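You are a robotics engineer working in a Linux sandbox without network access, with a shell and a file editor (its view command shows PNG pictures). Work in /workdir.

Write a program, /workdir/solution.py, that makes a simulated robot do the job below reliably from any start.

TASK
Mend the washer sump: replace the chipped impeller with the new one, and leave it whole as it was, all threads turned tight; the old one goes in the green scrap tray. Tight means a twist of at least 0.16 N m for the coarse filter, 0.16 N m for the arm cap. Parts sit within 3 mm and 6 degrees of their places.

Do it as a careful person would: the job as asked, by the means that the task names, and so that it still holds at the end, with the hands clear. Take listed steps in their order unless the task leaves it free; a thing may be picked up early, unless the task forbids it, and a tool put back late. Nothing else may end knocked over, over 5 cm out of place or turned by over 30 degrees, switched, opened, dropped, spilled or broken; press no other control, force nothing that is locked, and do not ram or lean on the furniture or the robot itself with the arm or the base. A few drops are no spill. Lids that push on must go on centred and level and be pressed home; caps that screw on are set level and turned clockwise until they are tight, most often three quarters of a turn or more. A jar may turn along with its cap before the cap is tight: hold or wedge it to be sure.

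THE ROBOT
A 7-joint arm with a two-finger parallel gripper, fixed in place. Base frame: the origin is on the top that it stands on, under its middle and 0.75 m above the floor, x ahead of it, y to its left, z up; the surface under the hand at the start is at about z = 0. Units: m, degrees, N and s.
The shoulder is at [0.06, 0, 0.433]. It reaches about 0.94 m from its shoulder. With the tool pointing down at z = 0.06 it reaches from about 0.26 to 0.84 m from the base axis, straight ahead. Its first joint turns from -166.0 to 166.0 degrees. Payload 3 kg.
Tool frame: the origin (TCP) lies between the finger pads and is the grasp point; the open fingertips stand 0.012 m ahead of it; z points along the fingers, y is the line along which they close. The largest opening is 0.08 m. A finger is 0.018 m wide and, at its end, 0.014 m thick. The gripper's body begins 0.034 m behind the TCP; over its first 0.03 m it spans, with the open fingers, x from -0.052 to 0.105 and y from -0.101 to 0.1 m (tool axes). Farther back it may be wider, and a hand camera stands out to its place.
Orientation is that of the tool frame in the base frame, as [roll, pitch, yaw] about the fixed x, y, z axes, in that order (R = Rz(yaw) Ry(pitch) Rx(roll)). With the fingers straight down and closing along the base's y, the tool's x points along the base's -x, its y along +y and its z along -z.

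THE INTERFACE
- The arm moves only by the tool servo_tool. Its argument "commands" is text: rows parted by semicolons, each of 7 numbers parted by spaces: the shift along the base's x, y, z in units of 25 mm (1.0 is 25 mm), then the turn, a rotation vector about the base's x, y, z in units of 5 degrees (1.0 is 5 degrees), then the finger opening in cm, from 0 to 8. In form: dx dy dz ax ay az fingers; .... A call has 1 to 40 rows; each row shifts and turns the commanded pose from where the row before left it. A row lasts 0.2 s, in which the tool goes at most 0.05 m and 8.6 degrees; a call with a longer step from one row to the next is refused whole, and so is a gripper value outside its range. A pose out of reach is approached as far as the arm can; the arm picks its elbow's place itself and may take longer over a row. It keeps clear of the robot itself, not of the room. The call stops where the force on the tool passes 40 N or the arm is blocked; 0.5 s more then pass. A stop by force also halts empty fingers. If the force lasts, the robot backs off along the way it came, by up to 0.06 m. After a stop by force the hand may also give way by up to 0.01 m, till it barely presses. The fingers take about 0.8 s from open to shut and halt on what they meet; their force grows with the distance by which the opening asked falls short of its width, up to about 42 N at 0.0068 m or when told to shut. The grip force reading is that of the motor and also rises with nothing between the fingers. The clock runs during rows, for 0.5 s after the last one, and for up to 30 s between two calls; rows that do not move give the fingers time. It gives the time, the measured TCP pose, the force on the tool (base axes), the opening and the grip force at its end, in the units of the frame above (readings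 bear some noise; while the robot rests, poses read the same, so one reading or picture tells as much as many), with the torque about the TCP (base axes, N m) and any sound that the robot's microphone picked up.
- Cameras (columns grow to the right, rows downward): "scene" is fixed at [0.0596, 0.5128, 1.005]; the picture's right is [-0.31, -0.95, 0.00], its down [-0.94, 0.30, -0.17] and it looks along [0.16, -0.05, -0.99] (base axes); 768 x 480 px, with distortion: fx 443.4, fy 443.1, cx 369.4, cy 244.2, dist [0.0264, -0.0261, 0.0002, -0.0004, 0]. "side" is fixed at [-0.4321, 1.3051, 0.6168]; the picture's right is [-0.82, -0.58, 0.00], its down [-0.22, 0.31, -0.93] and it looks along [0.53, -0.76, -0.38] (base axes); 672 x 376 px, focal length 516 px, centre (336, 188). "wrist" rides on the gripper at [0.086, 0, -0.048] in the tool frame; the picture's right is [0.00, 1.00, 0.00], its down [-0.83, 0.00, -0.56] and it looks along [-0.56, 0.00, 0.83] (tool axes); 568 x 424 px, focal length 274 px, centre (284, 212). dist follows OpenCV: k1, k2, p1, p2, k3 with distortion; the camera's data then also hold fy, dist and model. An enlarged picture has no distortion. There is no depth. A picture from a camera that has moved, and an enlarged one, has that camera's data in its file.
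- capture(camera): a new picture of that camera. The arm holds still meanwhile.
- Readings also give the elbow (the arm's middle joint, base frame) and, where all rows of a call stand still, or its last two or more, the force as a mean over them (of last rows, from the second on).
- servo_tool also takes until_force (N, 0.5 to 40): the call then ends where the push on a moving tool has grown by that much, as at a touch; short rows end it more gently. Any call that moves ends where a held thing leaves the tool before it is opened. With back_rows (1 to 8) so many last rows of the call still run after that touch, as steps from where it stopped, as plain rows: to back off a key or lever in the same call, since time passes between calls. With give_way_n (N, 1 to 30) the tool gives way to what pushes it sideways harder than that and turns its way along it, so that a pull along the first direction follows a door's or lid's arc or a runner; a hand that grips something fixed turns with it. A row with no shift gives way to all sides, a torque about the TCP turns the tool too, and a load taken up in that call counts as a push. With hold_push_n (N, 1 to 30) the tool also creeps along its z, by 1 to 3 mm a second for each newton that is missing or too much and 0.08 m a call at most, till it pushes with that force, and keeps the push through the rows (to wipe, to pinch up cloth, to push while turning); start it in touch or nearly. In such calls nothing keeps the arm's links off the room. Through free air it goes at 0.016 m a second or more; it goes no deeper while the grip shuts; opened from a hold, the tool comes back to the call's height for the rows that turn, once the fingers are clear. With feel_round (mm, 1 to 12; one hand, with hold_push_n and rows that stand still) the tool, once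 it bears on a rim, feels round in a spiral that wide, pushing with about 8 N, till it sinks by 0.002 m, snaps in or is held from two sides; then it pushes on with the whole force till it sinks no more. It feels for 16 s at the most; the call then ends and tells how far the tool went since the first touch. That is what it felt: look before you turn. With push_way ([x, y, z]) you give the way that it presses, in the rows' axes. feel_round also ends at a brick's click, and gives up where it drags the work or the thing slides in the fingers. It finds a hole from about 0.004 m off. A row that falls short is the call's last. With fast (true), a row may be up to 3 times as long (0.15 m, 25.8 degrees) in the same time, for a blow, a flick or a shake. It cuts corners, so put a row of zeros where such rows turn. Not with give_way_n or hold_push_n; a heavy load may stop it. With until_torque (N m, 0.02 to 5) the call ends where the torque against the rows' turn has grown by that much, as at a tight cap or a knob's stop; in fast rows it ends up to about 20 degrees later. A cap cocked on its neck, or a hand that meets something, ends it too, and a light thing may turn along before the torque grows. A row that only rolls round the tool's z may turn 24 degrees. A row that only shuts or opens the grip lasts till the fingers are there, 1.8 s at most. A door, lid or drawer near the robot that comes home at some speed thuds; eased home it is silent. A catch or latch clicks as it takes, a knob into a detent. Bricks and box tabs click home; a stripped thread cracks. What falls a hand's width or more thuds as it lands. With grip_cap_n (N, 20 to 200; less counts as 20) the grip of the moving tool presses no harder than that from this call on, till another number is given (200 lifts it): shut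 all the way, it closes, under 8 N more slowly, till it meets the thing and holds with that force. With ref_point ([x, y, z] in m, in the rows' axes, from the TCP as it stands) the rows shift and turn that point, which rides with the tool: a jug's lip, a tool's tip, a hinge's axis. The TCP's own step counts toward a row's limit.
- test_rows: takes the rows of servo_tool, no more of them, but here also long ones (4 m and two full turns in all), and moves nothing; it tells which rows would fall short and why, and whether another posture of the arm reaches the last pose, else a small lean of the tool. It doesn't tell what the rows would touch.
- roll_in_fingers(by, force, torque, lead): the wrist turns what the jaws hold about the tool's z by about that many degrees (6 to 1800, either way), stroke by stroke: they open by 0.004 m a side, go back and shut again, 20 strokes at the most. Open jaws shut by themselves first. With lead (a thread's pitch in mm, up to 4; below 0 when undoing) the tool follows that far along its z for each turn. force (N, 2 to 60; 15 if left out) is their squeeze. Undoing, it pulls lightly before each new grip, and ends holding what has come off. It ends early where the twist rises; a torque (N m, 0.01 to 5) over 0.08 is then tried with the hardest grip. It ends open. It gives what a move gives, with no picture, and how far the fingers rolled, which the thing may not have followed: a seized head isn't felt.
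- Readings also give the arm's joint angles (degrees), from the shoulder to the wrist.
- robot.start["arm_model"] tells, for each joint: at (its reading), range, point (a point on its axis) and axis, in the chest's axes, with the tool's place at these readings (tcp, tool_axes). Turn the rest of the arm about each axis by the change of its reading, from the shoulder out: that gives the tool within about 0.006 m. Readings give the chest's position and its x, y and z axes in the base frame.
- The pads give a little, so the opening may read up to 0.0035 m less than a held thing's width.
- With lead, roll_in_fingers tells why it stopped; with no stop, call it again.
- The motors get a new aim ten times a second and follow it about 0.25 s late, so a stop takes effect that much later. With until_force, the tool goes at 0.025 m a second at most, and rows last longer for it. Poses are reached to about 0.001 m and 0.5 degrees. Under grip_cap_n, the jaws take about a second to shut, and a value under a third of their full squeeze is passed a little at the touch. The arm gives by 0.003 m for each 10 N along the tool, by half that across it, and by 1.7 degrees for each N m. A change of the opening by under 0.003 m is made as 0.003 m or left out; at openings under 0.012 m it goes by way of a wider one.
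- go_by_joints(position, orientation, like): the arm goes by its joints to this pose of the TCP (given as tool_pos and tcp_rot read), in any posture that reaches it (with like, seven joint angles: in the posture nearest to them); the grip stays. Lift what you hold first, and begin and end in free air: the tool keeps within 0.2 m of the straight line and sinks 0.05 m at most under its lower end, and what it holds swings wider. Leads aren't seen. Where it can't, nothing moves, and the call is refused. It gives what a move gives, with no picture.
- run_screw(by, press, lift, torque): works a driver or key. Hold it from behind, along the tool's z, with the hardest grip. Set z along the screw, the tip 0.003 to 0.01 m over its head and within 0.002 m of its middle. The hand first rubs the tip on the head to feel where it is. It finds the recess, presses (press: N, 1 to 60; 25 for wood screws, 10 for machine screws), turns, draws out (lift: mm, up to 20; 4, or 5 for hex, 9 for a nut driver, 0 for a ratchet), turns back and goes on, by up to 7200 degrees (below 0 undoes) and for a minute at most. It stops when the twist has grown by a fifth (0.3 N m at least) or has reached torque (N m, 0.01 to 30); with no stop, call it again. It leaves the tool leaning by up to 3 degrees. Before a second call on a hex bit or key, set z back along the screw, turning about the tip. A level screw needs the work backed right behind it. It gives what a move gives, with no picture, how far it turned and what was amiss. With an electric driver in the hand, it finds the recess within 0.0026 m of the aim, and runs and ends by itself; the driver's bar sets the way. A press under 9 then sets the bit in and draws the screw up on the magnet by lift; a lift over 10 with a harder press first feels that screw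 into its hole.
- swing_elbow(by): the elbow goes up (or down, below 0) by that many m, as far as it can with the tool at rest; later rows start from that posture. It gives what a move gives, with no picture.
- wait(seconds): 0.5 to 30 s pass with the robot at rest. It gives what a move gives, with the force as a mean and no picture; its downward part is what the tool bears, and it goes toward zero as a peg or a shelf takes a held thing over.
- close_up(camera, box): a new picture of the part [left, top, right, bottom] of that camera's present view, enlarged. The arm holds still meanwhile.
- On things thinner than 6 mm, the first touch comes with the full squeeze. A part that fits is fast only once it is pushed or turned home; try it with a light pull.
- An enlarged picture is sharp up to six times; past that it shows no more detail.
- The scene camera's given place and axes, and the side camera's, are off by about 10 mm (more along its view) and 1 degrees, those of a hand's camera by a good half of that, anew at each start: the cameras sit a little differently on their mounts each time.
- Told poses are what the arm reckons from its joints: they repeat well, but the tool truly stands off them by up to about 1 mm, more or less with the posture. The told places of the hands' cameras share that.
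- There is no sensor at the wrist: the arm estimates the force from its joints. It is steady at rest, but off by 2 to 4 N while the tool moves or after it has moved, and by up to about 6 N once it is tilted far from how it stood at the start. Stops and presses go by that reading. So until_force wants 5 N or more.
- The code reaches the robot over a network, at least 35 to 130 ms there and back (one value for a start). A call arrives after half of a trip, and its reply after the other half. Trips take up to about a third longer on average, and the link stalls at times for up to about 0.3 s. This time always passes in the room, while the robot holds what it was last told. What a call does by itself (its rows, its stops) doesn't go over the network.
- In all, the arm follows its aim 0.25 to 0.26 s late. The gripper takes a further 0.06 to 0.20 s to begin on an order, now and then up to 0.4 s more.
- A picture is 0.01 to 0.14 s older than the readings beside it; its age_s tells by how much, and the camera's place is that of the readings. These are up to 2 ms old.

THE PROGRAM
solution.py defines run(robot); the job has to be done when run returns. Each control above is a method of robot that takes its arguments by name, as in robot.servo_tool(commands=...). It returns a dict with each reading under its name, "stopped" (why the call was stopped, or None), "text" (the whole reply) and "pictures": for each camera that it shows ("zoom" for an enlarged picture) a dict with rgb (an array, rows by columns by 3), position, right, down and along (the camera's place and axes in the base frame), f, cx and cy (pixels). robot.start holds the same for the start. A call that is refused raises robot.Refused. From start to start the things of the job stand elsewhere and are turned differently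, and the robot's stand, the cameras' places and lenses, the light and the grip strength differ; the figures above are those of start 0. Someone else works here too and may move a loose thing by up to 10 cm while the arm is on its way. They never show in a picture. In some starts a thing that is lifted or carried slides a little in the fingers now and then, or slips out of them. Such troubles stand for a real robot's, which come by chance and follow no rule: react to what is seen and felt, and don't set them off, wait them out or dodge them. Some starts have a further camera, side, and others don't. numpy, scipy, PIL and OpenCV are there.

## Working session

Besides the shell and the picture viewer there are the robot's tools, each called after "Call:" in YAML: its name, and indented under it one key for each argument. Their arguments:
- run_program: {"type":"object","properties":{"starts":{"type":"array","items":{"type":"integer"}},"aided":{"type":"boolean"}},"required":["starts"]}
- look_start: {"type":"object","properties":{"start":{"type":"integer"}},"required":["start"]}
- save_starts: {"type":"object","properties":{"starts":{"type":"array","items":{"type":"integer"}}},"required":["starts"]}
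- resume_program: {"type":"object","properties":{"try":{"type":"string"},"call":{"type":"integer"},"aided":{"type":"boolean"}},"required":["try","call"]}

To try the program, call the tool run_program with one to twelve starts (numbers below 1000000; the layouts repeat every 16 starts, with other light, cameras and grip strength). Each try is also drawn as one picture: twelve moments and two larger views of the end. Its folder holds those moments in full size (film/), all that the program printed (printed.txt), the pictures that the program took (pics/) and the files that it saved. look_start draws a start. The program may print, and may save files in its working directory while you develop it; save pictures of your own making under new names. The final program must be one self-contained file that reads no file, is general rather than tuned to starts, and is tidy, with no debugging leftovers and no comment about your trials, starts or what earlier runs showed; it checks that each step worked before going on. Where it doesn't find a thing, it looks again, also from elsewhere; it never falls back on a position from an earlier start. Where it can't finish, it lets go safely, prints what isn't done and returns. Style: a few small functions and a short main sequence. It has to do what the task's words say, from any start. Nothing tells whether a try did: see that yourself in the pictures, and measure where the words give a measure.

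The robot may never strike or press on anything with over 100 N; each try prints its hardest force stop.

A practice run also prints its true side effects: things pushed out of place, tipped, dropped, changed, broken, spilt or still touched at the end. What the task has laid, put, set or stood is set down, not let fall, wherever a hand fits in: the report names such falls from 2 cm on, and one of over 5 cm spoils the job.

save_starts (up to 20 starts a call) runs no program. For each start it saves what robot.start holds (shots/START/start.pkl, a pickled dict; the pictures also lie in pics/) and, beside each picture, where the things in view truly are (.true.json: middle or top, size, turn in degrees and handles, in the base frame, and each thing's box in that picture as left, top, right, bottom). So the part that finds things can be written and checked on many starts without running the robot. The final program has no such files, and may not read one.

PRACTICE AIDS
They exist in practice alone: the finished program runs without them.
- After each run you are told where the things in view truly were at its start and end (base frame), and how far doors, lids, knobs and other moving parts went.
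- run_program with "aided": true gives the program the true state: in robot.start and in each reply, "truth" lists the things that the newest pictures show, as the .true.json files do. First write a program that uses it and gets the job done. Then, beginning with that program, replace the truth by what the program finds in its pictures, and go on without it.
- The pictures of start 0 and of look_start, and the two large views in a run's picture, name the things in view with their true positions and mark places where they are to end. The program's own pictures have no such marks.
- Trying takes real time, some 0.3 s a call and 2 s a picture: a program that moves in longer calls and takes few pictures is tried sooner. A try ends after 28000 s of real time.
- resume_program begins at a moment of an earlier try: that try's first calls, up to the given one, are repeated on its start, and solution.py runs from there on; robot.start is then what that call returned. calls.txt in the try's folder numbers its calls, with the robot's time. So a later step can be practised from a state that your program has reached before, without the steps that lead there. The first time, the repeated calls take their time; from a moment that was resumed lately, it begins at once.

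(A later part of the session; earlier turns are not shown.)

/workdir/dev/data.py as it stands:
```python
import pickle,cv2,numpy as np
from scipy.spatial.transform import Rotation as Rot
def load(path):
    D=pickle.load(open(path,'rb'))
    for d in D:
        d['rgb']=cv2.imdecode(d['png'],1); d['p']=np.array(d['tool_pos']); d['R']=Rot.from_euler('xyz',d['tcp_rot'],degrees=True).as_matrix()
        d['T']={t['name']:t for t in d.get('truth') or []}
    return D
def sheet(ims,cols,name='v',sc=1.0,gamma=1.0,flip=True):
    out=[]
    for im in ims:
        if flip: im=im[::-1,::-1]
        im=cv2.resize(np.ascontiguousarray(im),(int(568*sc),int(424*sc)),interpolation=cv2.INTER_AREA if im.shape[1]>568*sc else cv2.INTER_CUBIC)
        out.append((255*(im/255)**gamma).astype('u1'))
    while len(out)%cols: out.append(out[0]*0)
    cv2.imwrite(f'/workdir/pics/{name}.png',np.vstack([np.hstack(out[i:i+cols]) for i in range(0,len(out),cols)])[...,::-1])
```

View /workdir/pics/v.png

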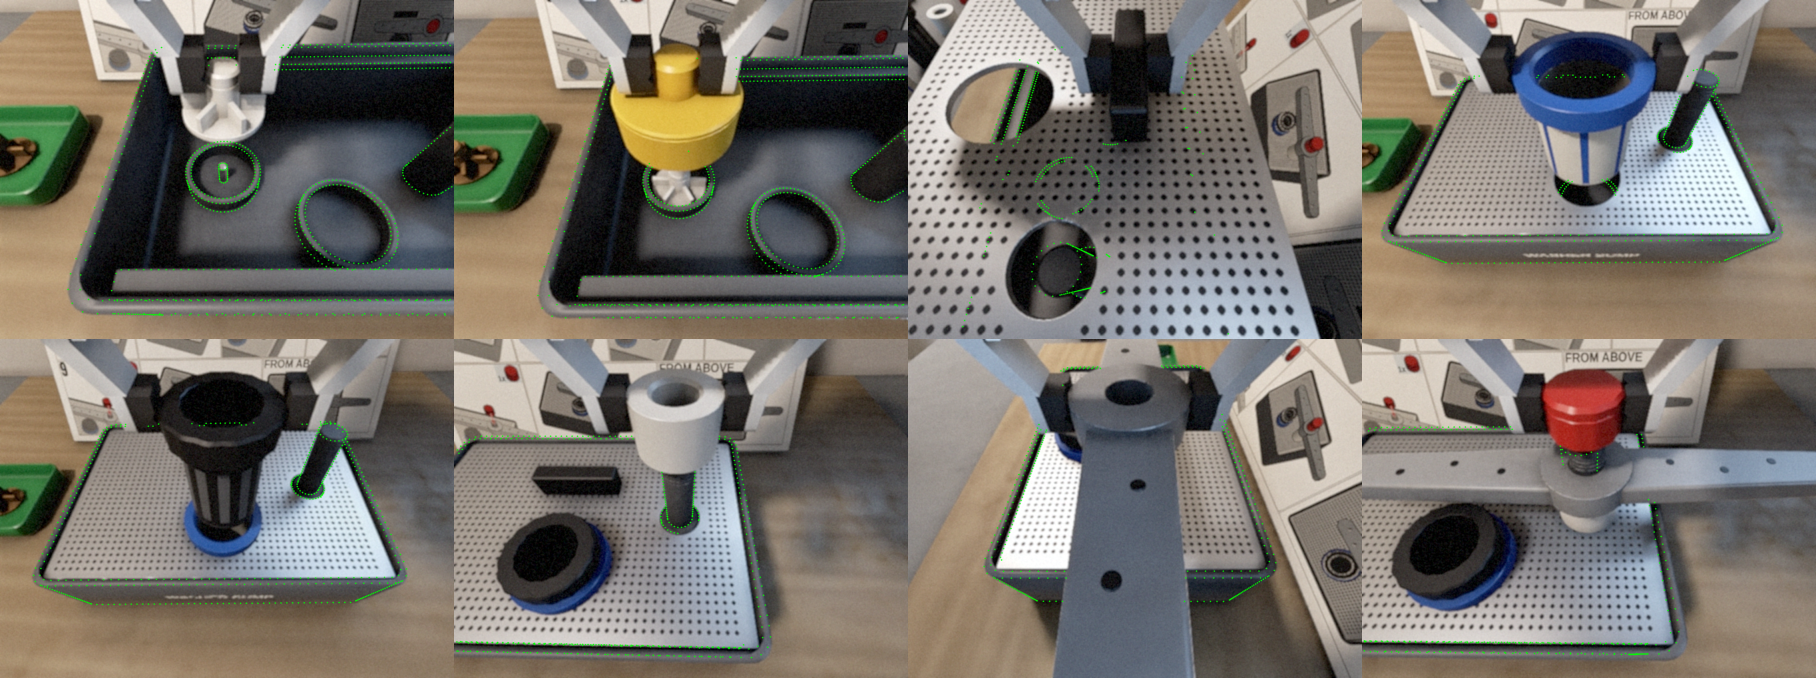

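```bash
cd /workdir && ls dev runs && wc -l dev/*.py
```

```text
dev:
aided.py
arm.py
base.py
cal.py
cal2.py
cal3.npy
cal3.py
collect.py
corr3.npy
data.py
dims.py
dims1.py
dims2.py
dots.py
lib.py
mont.py
p1_geom.py
p2_things.py
p3_sight.py
p3a.py
p3b_find.py
rect.py
t1.py
t2.py
t3.py
v1.py
v2.py

runs:
002_start4
003_start4
004_start4
005_start4
006_start4
007_start4
008_start4
009_start4
010_start4
011_start4
012_start4
013_start4
014_start4
015_start4
016_start1
016_start2
016_start3
016_start5
017_start1
017_start2
017_start3
017_start5
017_start6
017_start7
018_start3
  172 dev/aided.py
   63 dev/arm.py
   71 dev/base.py
   13 dev/cal.py
   39 dev/cal2.py
   35 dev/cal3.py
  196 dev/collect.py
   16 dev/data.py
   53 dev/dims.py
   15 dev/dims1.py
   26 dev/dims2.py
   46 dev/dots.py
   16 dev/lib.py
   20 dev/mont.py
  157 dev/p1_geom.py
   85 dev/p2_things.py
  150 dev/p3_sight.py
   68 dev/p3a.py
   85 dev/p3b_find.py
   23 dev/rect.py
   18 dev/t1.py
   22 dev/t2.py
   25 dev/t3.py
   13 dev/v1.py
    7 dev/v2.py
 1434 total
```

```bash
cd /workdir && cat dev/p1_geom.py dev/p2_things.py
```

```text
"""Replace the chipped impeller of a washer sump and build the sump up again.

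The hand camera is calibrated on the dot grid of the sieve. Things are found by fitting
their outlines to its pictures. Poses are 4 x 4 matrices in the base frame, in metres.
"""
from dataclasses import dataclass, replace
from functools import cached_property
from itertools import product

import cv2
import numpy as np
from scipy.optimize import least_squares
from scipy.signal import correlate2d
from scipy.spatial import cKDTree
from scipy.spatial.transform import Rotation

MM = 0.001
UP = np.array([0.0, 0.0, 1.0])
inverse = np.linalg.inv


# ---------------------------------------------------------------- poses

def pose(place=(0, 0, 0), axes=np.eye(3)):
    result = np.eye(4)
    result[:3, :3], result[:3, 3] = axes, place
    return result


def shift(x=0.0, y=0.0, z=0.0):
    return pose((x, y, z))


def turn(axis, degrees):
    return pose(axes=Rotation.from_euler(axis, degrees, degrees=True).as_matrix())


def nudge(steps):
    """The pose, or stack of poses, for a shift and a rotation vector in degrees."""
    steps = np.asarray(steps, float)
    result = np.tile(np.eye(4), steps.shape[:-1] + (1, 1))
    result[..., :3, :3] = Rotation.from_rotvec(steps[..., 3:], degrees=True).as_matrix()
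    result[..., :3, 3] = steps[..., :3]
    return result


def carried(frame, points):
    """Points given in a frame, or in each of a stack of frames, in the outer frame."""
    return points @ frame[..., :3, :3].swapaxes(-1, -2) + frame[..., None, :3, 3]


def wrap(degrees, low=-180.0):
    return (degrees - low) % 360.0 + low


def heading(vector):
    return np.degrees(np.arctan2(vector[1], vector[0]))


def tilt(frame):
    return np.degrees(np.arccos(np.clip(frame[2, 2], -1, 1)))


def apart(one, other):
    return np.linalg.norm(one[:3, 3] - other[:3, 3])


def unit(vectors):
    return vectors / (np.linalg.norm(vectors, axis=-1, keepdims=True) + 1e-12)


# ---------------------------------------------------------------- shapes

@dataclass
class Solid:
    """An upright prism, in mm: a rectangle of given half sides, grown by a radius."""
    radius: float
    low: float
    high: float
    at: tuple = (0, 0)
    half: tuple = (0, 0)
    taper: float = 0.0      # it narrows by this much for each mm along its x
    yaw: float = 0.0
    hollow: bool = False    # it is cut out of the solids listed before it

    @cached_property
    def frame(self):
        return turn("z", self.yaw) @ shift(self.at[0] * MM, self.at[1] * MM)

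    def distance(self, points):
        x, y, z = np.moveaxis(carried(inverse(self.frame), points) / MM, -1, 0)
        x, y = np.abs(x) - self.half[0], np.abs(y) + self.taper * np.abs(x) - self.half[1]
        side = np.hypot(x.clip(0), y.clip(0)) + np.maximum(x, y).clip(max=0) - self.radius
        return np.maximum(side, np.maximum(self.low - z, z - self.high)) * MM

    @cached_property
    def outline(self):
        """Evenly spaced points round its side at height zero, and the way on from each."""
        angle = np.radians(np.arange(0.5, 361))
        way = np.c_[np.cos(angle), np.sin(angle)]
        corners = self.radius * way + np.sign(way) * self.half
        run = np.r_[0, np.linalg.norm(np.diff(corners, axis=0), axis=1).cumsum()]
        marks = np.linspace(0, run[-1], int(np.clip(run[-1] / 2.5, 12, 160)), endpoint=False)
        x, y = (np.interp(marks, run, column) for column in corners.T)
        points = carried(self.frame, np.c_[x, y - np.sign(y) * self.taper * np.abs(x), 0 * x] * MM)
        return points, unit(np.roll(points, -1, 0) - np.roll(points, 1, 0))

    @cached_property
    def skin(self):
        """Points on its two rims and all over its underside."""
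        ring = self.outline[0]
        xs, ys = (np.arange(low, high, 6 * MM) for low, high in zip(ring.min(0)[:2], ring.max(0)))
        floor = np.array(list(product(xs, ys, [self.low * MM])))
        floor = floor[self.distance(floor) < 0.01 * MM]
        return np.vstack([ring + self.low * MM * UP, ring + self.high * MM * UP, floor])

    def edges(self, eye):
        """Points and directions on its two rims, and on its flanks as seen from the eye."""
        ring, way = self.outline
        rims = [ring + self.low * MM * UP, ring + self.high * MM * UP]
        if self.hollow:
            return rims[int(eye[2] > self.low * MM)], way
        facing = (np.cross(way, UP) * (eye - ring)).sum(1)
        heights = np.arange(self.low + 1.5, self.high - 1, 2.5)[:, None] * MM * UP
        points, ways = rims, [way, way]
        for i in np.nonzero(facing * np.roll(facing, 1) < 0)[0]:
            points.append(ring[i - (abs(facing[i - 1]) < abs(facing[i]))] + heights)
            ways.append(0 * heights + UP)
        return np.vstack(points), np.vstack(ways)


@dataclass(eq=False)
class Thing:
    name: str
    solids: list            # the first one is its most striking patch of colour
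    colour: tuple = None
    symmetry: int = 0       # how often in a turn it looks the same; 0 if it is round
    frame: np.ndarray = None

    def at(self, frame):
        return replace(self, frame=frame)

    def distance(self, points):
        """How far points of the base frame lie outside it; negative inside."""
        local = carried(inverse(self.frame), points)
        result = np.full(points.shape[:-1], np.inf)
        for solid in self.solids:
            gap = solid.distance(local)
            result = np.maximum(result, -gap) if solid.hollow else np.minimum(result, gap)
        return result

    def skin(self):
        return carried(self.frame, np.vstack([s.skin for s in self.solids if not s.hollow]))

    def middle(self):
        patch = self.solids[0]
        return self.frame @ shift(z=(patch.low + patch.high) / 2 * MM)


# ---------------------------------------------------------------- the things of the job

@dataclass(eq=False)
class Part(Thing):
    """Its origin is under its foot. In the sump's frame x runs to the post and y to the leaflet."""
    seat: tuple = None      # mm, in the sump's frame
    hold: tuple = None      # mm, the point that the fingers take
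    width: float = 0.0      # mm between the fingers there
    swing: float = -90.0    # where the tool's x points when it is held,
    lean: float = 0.0       # and how far the tool leans
    entry: float = 0.0      # mm above its seat at which it first meets the sump
    pitch: float = 0.0      # mm for each turn of its thread
    turns: int = 0
    rest: tuple = None      # mm, where it waits, from the robot's shoulder along the sump's axes

    def grip(self):
        return shift(*np.multiply(self.hold, MM)) @ downward(self.swing, self.lean)


def downward(yaw, lean=0.0):
    return turn("z", yaw) @ turn("x", 180) @ turn("y", lean)


def box(low, high, half, at=(0, 0), **more):
    return Solid(0.01, low, high, at, half, **more)


def bore(radius, low, high, at=(0, 0)):
    return Solid(radius, low, high, at, hollow=True)


POST, SOCKET, WELL = (76, 0), (4, -36), (-72, 0)
JETS = [bore(2, 12.5, 13.5, (side * (45 + 27 * i), side * 3 * (-1) ** i)) for i in range(4) for side in (1, -1)]
IMPELLER = [Solid(20, 0, 2.4), Solid(7.5, 2.4, 23.8)] + [box(2.4, 11.4, (19.5, 1.2), yaw=a) for a in (0, 60, 120)]
WHITE, BLACK = (235, 232, 228), (25, 25, 25)


def kit():
    """The parts in the order in which they come off, then the new impeller."""
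    return [
        Part("arm cap", [Solid(15.75, 0.2, 16.3), Solid(14.3, 16.3, 17.9), bore(9.5, 0.2, 13)], (200, 40, 40),
             seat=(*POST, 116), hold=(0, 0, 14), width=32, entry=12, pitch=3, turns=3, rest=(-670, 0)),
        Part("spray arm", [Solid(23.9, 0.5, 16.7), Solid(8, 1.5, 13.5, half=(138.5, 8.5), taper=0.04),
                           bore(9.6, 0.5, 16.7)] + JETS, (170, 170, 170), symmetry=2,
             seat=(*POST, 98), hold=(0, 0, 15), width=48, swing=0, entry=30, rest=(-550, -110)),
        Part("bearing ring", [Solid(19, 0.3, 26), bore(10.2, 0.3, 26)], WHITE,
             seat=(*POST, 72), hold=(0, 0, 23), width=38, entry=56, rest=(-590, 0)),
        Part("coarse filter", [Solid(25.5, 57.8, 70.3), Solid(20.2, 2.2, 57.8), bore(16.7, 5, 70.3)], BLACK,
             seat=(*SOCKET, 24), hold=(0, 0, 72), width=52, entry=58, pitch=4, turns=1, rest=(-510, 0)),
        Part("fine filter", [Solid(29, 48.6, 56.8), Solid(24.2, 1.5, 48.6), bore(20.9, 3, 56.8)], (35, 75, 175),
             seat=(*SOCKET, 24), hold=(0, 0, 61), width=58, entry=48, rest=(-430, 0)),
        Part("flat sieve", [box(0, 4, (118.7, 79)), bore(24.5, 0, 4, SOCKET), bore(14.5, 0, 4, POST),
                            Solid(2, 4, 23.5, (0, 25), (27.5, 5))], symmetry=1,
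             seat=(0, 0, 68), hold=(0, 25, 21), width=14, swing=0, entry=60),
        Part("pump cover", [Solid(29.45, 0.3, 23), Solid(10, 23, 37.5), bore(26.3, 0.3, 20)], (215, 175, 45),
             seat=(*WELL, 26), hold=(0, 0, 36.5), width=20, entry=9, rest=(-350, 0)),
        Part("chipped impeller", IMPELLER, (135, 85, 45), symmetry=6,
             seat=(*WELL, 20), hold=(0, 0, 26.5), width=15, entry=18),
        Part("new impeller", IMPELLER, WHITE, symmetry=6,
             seat=(*WELL, 20), hold=(0, 0, 26.5), width=15, entry=18)]


SUMP = Thing("sump", [
    Solid(12, 12, 75, half=(112.6, 72.3)), Solid(8, 20, 75, half=(112.8, 72.7), hollow=True),
    box(64, 68.2, (111.5, 5), (0, 75)), box(64, 68.2, (111.5, 5), (0, -75)),
    Solid(25.9, 20, 33.2, WELL), bore(22.3, 20, 33.2, WELL), Solid(3, 20, 37, WELL),
    Solid(28.6, 20, 30.5, SOCKET), bore(24.9, 20, 30.5, SOCKET),
    Solid(13.9, 20, 70.3, POST), Solid(9.15, 70.3, 126.4, POST)], symmetry=1)
TRAY = Thing("scrap tray", [Solid(12, 0, 22, half=(43, 33)), Solid(9, 4, 22, half=(43, 33), hollow=True)],
             (45, 125, 55), symmetry=2)
BOARD = Thing("board", [box(0, 12, (380, 260), (0, 70))])
LEAFLET = Thing("leaflet", [box(12, 56 + 44 * i, (210, 97 - 11 * i), (0, 227 + 11 * i)) for i in range(6)])
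STAND = Thing("robot's stand", [box(0, 100, (185, 200), (-15, 0))], frame=np.eye(4))


def hand(frame, opening):
    """The fingers, and behind them the gripper's body, its camera and the wrist."""
    half = opening / MM / 2
    fingers = [box(low, high, (9, reach), (0, side * (half + start + reach)))
               for side in (1, -1) for low, high, start, reach in ((-12, 12, 0, 7), (-34, -12, 3, 12))]
    body = [box(-115, -34, (23, 101)), box(-90, -45, (13, 30), (-42, 0)), box(-95, -51, (18, 20), (88, 0)),
            Solid(55, -230, -110)]
    return Thing("hand", fingers + body, frame=frame)
```

```bash
cd /workdir && cat dev/p3_sight.py dev/p3b_find.py dev/lib.py
```

```text
# ---------------------------------------------------------------- pictures

RAY_STEPS = (np.geomspace(0.7, 150, 56) + np.arange(56)) * MM
TRIALS = np.vstack([np.zeros(6), np.random.default_rng(0).uniform(-1, 1, (700, 6))])


def blur(layers, size):
    return cv2.GaussianBlur(layers.astype("f4"), (0, 0), size)


def read(layers, pixels):
    """The values of a picture's layers at rows of pixels, also between whole ones."""
    return cv2.remap(layers, pixels.astype("f4"), None, cv2.INTER_LINEAR)


def peaks(layer, span):
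    """Rows and columns of the local maxima, the highest first."""
    rows, columns = np.nonzero((layer == cv2.dilate(layer, np.ones((span, span))))[1:-1, 1:-1])
    order = np.argsort(-layer[rows + 1, columns + 1])
    return rows[order] + 1, columns[order] + 1


@dataclass
class Picture:
    rgb: np.ndarray
    camera: np.ndarray      # its pose: x to the right, y down, z along the view
    lens: np.ndarray        # f, cx, cy

    @classmethod
    def of(cls, data):
        axes = Rotation.from_matrix(np.c_[data["right"], data["down"], data["along"]]).as_matrix()
        lens = np.array([data["f"], data["cx"] - 0.5, data["cy"] - 0.5])
        return cls(np.asarray(data["rgb"]), pose(data["position"], axes), lens)

    def project(self, points):
        local = carried(inverse(self.camera), points)
        return self.lens[0] * local[..., :2] / local[..., 2:].clip(0.01) + self.lens[1:]

    def shows(self, pixels):
        return ((pixels > 2) & (pixels < np.array(self.rgb.shape[1::-1]) - 3)).all(-1)

    def unlike(self, colour):
        """How far each pixel is from a colour; brightness counts less than hue."""
        gap = np.log(self.rgb.astype("f4") + 20) - np.log(np.float32(colour) + 20)
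        return np.linalg.norm(gap - 0.6 * gap.mean(2, keepdims=True), axis=2)

    @cached_property
    def slopes(self):
        """Gradients of the light along x and y, each as a share of the brightness nearby."""
        light = blur((self.rgb / 255 + 0.06) ** 2.2, 0.9)
        level = blur(light.max(2), 6)[..., None]
        return [cv2.Sobel(light, -1, *way, scale=0.07) / level for way in ((1, 0), (0, 1))]

    @cached_property
    def grain(self):
        """The direction of the edges, as a vector at twice its angle, from blurred to sharp."""
        gx, gy = self.slopes
        vectors = np.dstack([(gx * gx - gy * gy).sum(2), (2 * gx * gy).sum(2)])
        vectors /= (gx * gx + gy * gy).sum(2, keepdims=True) + 0.035 ** 2
        return [blur(vectors, size) - 0.8 * blur(vectors, 3 + 2 * size) for size in (3, 1.5, 0.7)]


# ---------------------------------------------------------------- fitting outlines

def in_sight(picture, points, things):
    """Which points are in the picture and not behind any of the things."""
    toward = picture.camera[:3, 3] - points
    reach = np.minimum(RAY_STEPS, np.linalg.norm(toward, axis=1, keepdims=True) - 0.03)
    rays = points[:, None] + unit(toward)[:, None] * reach[..., None]
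    clear = picture.shows(picture.project(points))
    for thing in things:
        skin = thing.skin()
        near = ((rays > skin.min(0)) & (rays < skin.max(0))).all(2) & clear[:, None]
        clear[np.nonzero(near)[0][thing.distance(rays[near]) < -0.15 * MM]] = False
    return clear


def seen_edges(picture, thing, others):
    """The edge points of a thing that the picture should show, and their normals in it."""
    eye = (inverse(thing.frame) @ picture.camera)[:3, 3]
    points, ways = map(np.vstack, zip(*(solid.edges(eye) for solid in thing.solids)))
    points, ways = carried(thing.frame, points), ways @ thing.frame[:3, :3].T
    keep = np.abs(thing.distance(points)) < 0.3 * MM
    keep[keep] = in_sight(picture, points[keep], [thing] + others)
    along = unit(picture.project(points + ways * MM) - picture.project(points))
    return points[keep], along[keep, ::-1] * [1, -1]


def nearest_edges(picture, pixels, normals, reach):
    """How far beside these pixels the picture's own edges lie, and how clear they are."""
    steps = np.arange(-reach - 0.5, reach + 0.6, 0.5)
    gx, gy = (read(layer, pixels[:, None] + normals[:, None] * steps[:, None]) for layer in picture.slopes)
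    nx, ny = normals.T[:, :, None, None]
    across = np.linalg.norm(gx * nx + gy * ny, axis=2) - 0.5 * np.linalg.norm(gx * ny - gy * nx, axis=2)
    left, mid, right = across[:, :-2], across[:, 1:-1], across[:, 2:]
    merit = (mid >= left) * (mid > right) * np.sqrt(mid.clip(0)) / (1 + (steps[1:-1] / reach) ** 2)
    at = np.arange(len(pixels)), merit.argmax(1)
    bend = np.maximum(2 * mid[at] - left[at] - right[at], 1e-6)
    offset = steps[1:-1][at[1]] + (0.25 * (right[at] - left[at]) / bend).clip(-0.5, 0.5)
    strength = mid[at] * (merit[at] > 0)
    return offset, strength / (strength + 0.03)


def moved(about, steps):
    """Small motions, each a shift in mm and a turn in degrees, along and about a frame's axes."""
    return about @ nudge(steps * np.array([MM, MM, MM, 1, 1, 1])) @ inverse(about)


def slide_onto(picture, thing, others, spread, about):
    """Try many poses within the spread; gives how well the best one fits, and the thing there."""
    points, normals = seen_edges(picture, thing, others)
    if len(points) < 20:
        return 0.0, thing
    every = len(points) // 150 + 1
    points, (nx, ny) = points[::every], normals[::every].T
    best = np.zeros(6)
    for share, grain in zip((1, 0.4, 0.15), picture.grain):
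        steps = best + share * TRIALS * spread
        found = read(grain, picture.project(carried(moved(about, steps), points)))
        scores = found[..., 0] @ (nx * nx - ny * ny) + found[..., 1] @ (2 * nx * ny)
        best = steps[scores.argmax()]
    return scores.max() / len(points), thing.at(moved(about, best) @ thing.frame)


def pull_onto(picture, thing, others, spread, about):
    """Least squares on the edges; gives the share of them that the picture bears out, and the thing."""
    start, total = thing.frame, np.zeros(6)
    for reach in (4, 3, 2, 2, 2):
        points, normals = seen_edges(picture, thing, others)
        if len(points) < 20:
            return 0.0, thing
        pixels = picture.project(points)
        offset, clear = nearest_edges(picture, pixels, normals, reach)
        slope = ((picture.project(carried(moved(about, 0.1 * np.eye(6)), points)) - pixels) * normals).sum(2).T / 0.1
        step, prior = np.zeros(6), np.diag(1 / np.square(np.maximum(spread, 1e-3)))
        for _ in range(4):
            weight = clear ** 2 / (1 + ((offset - slope @ step) / (0.3 * reach)) ** 2)
            step = np.linalg.solve(slope.T * weight @ slope + prior, slope.T * weight @ offset - prior @ total)
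        total += step
        thing = thing.at(moved(about, total) @ start)
    return np.mean(clear * np.exp(-(offset - slope @ step) ** 2 / 1.5)), thing


def fit(picture, thing, others, spread, about=None):
    """The thing's pose near its supposed one, and how well the picture bears that out."""
    about = shift(*thing.middle()[:3, 3]) if about is None else about
    thing = slide_onto(picture, thing, others, np.array(spread), about)[1]
    return pull_onto(picture, thing, others, np.array(spread), about)


# ---------------------------------------------------------------- the sieve's dots

DOTS = np.stack(np.meshgrid(np.arange(45) * 5 - 112, np.arange(30) * 5 - 72.5, [4], indexing="ij"), -1)[:, :, 0]
DOTTED = ((np.linalg.norm(DOTS[..., :2] - SOCKET, axis=2) > 26) & (np.linalg.norm(DOTS[..., :2] - POST, axis=2) > 16)
          & (np.abs(DOTS[..., :2] - (0, 25)) > (28, 6)).any(2))


def dark_dots(rgb, size):
    grey = np.sqrt(rgb.mean(2) + 20)
    dark = blur(grey, 2.5 * size) - blur(grey, size)
    y, x = peaks(dark, 3)
    near = np.array([[dark[y + j, x + i] for i in (-1, 0, 1)] for j in (-1, 0, 1)])
    gx, gy = (near[1, 2] - near[1, 0]) / 2, (near[2, 1] - near[0, 1]) / 2
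    xx, yy = near[1, 2] + near[1, 0] - 2 * near[1, 1], near[2, 1] + near[0, 1] - 2 * near[1, 1]
    xy = (near[2, 2] + near[0, 0] - near[2, 0] - near[0, 2]) / 4
    roundness = xx * yy - xy * xy
    keep = (near[1, 1] > 0.06) & (roundness > 0.1 * (xx + yy) ** 2)
    return np.c_[x, y][keep] - np.c_[yy * gx - xy * gy, xx * gy - xy * gx][keep] / roundness[keep, None]


def grow_lattice(dots, seed, first, second):
    """The dots that lie on the square lattice with these steps at the seed, and their cells."""
    mapping = inverse(np.vstack([np.c_[first, second, seed], [0, 0, 1]]))
    for reach in (1, 2, 4, 8, 14, 25, 44, 44):
        cells = cv2.perspectiveTransform(dots[None], mapping)[0]
        keep = (np.abs(cells - cells.round()) < 0.15).all(1) & (np.abs(cells) < reach + 0.5).all(1)
        mapping = cv2.findHomography(dots[keep], cells[keep].round(), cv2.RANSAC, 0.12)[0] if keep.sum() > 7 else None
        if mapping is None:
            return dots[:0], None, None
    cells = cells[keep].round().astype(int) + 45
    company = cKDTree(cells).query_ball_point(cells, 1.5, return_length=True) > 4
    return dots[keep][company], cells[company], mapping


def lattices(dots):
    """Lattices grown from the dots whose neighbours lie most evenly round them."""
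    if len(dots) < 100:
        return
    steps = dots[cKDTree(dots).query(dots, 9)[1][:, 1:]] - dots[:, None]
    uneven = np.linalg.norm(steps[:, :, None] + steps[:, None], axis=3).min(2).mean(1)
    for i in np.argsort(uneven / np.linalg.norm(steps[:, 0], axis=1))[:10]:
        sines = unit(steps[i]) @ (unit(steps[i, 0])[::-1] * [1, -1])
        if sines.max() > 0.6:
            yield grow_lattice(dots, dots[i], steps[i, 0], steps[i, np.argmax(sines > 0.6)])


def sieve_dots(picture):
    """The dots of the sieve in a picture and their places on it, or None."""
    found = [one for size in (1.0, 1.7) for one in lattices(dark_dots(picture.rgb, size))]
    pixels, cells, mapping = max(found, key=lambda one: len(one[0]), default=([], None, None))
    if len(pixels) < 150:
        return None
    nodes = np.stack(np.meshgrid(*[np.arange(-45.0, 46)] * 2, indexing="ij"), -1)
    evidence = -0.2 * picture.shows(cv2.perspectiveTransform(nodes, inverse(mapping)))
    evidence[tuple(cells.T)] = 4
    choices = []
    for _ in range(4):
        scores = correlate2d(evidence, DOTTED, "valid")
        choices.append((scores.max(), cells - np.unravel_index(scores.argmax(), scores.shape)))
        evidence, cells = np.rot90(evidence), np.c_[90 - cells[:, 1], cells[:, 0]]
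    cells = max(choices, key=lambda choice: choice[0])[1]
    keep = ((cells >= 0) & (cells < DOTTED.shape)).all(1)
    return pixels[keep], DOTS[tuple(cells[keep].T)] * MM


def sieve_pose(picture, dots):
    f, cx, cy = picture.lens
    _, turned, place = cv2.solvePnP(dots[1], dots[0], np.array([[f, 0, cx], [0, f, cy], [0, 0, 1]]), None)
    return picture.camera @ pose(place.ravel(), cv2.Rodrigues(turned)[0])


def calibrate(views):
    """From pictures and their dots: the camera's true pose in its told frame, the sieve's pose
    and the worst picture's misfit in pixels."""
    first = sieve_pose(*views[0])

    def misfits(x):
        correction, sieve = nudge(x[:6]), first @ nudge(x[6:])
        return [replace(picture, camera=picture.camera @ correction).project(carried(sieve, places)) - pixels
                for picture, (pixels, places) in views]

    x = least_squares(lambda x: np.vstack(misfits(x)).ravel(), np.zeros(12), x_scale="jac").x
    return nudge(x[:6]), first @ nudge(x[6:]), max(np.median(np.hypot(*gap.T)) for gap in misfits(x))
import os
for _f in ('p1_geom','p2_things','p3_sight','p3b_find','p4_room','p5_arm','p6_job'):
    if os.path.exists(f'/workdir/dev/{_f}.py'): exec(compile(open(f'/workdir/dev/{_f}.py').read(),f'/workdir/dev/{_f}.py','exec'))
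from data import load,sheet
import time
np.set_printoptions(suppress=True,linewidth=200)
NOM=pose([0.086,0,-0.048],Rotation.from_matrix(np.c_[[0,1,0],[-0.8273,0,-0.5616],[-0.5616,0,0.8273]]).as_matrix())
def attach(D,x):
    for d in D:
        p=Picture.of(d); d['tool']=p.camera@inverse(NOM); p.camera=d['tool']@pose(NOM[:3,3]+x[:3],NOM[:3,:3]@Rotation.from_rotvec(x[3:6]).as_matrix()); d['pic']=p
def draw(pic,thing,others=(),sc=2,gamma=.7,im=None,col=(0,255,0)):
    if im is None: im=cv2.resize((255*(pic.rgb/255)**gamma).astype('u1'),None,fx=sc,fy=sc,interpolation=cv2.INTER_CUBIC)
    for x,y in pic.project(seen_edges(pic,thing,list(others))[0]): cv2.circle(im,(int(((x+.5)*sc-.5)*8),int(((y+.5)*sc-.5)*8)),11,col,-1,cv2.LINE_AA,3)
    return im
def truthpose(t): return shift(*t['centre'])@turn('z',t['yaw'])@shift(z=-t['size'][2]/2)
def six(T): return np.round(np.r_[T[:3,3]/MM,Rotation.from_matrix(T[:3,:3]).as_rotvec(degrees=True)],1)
```

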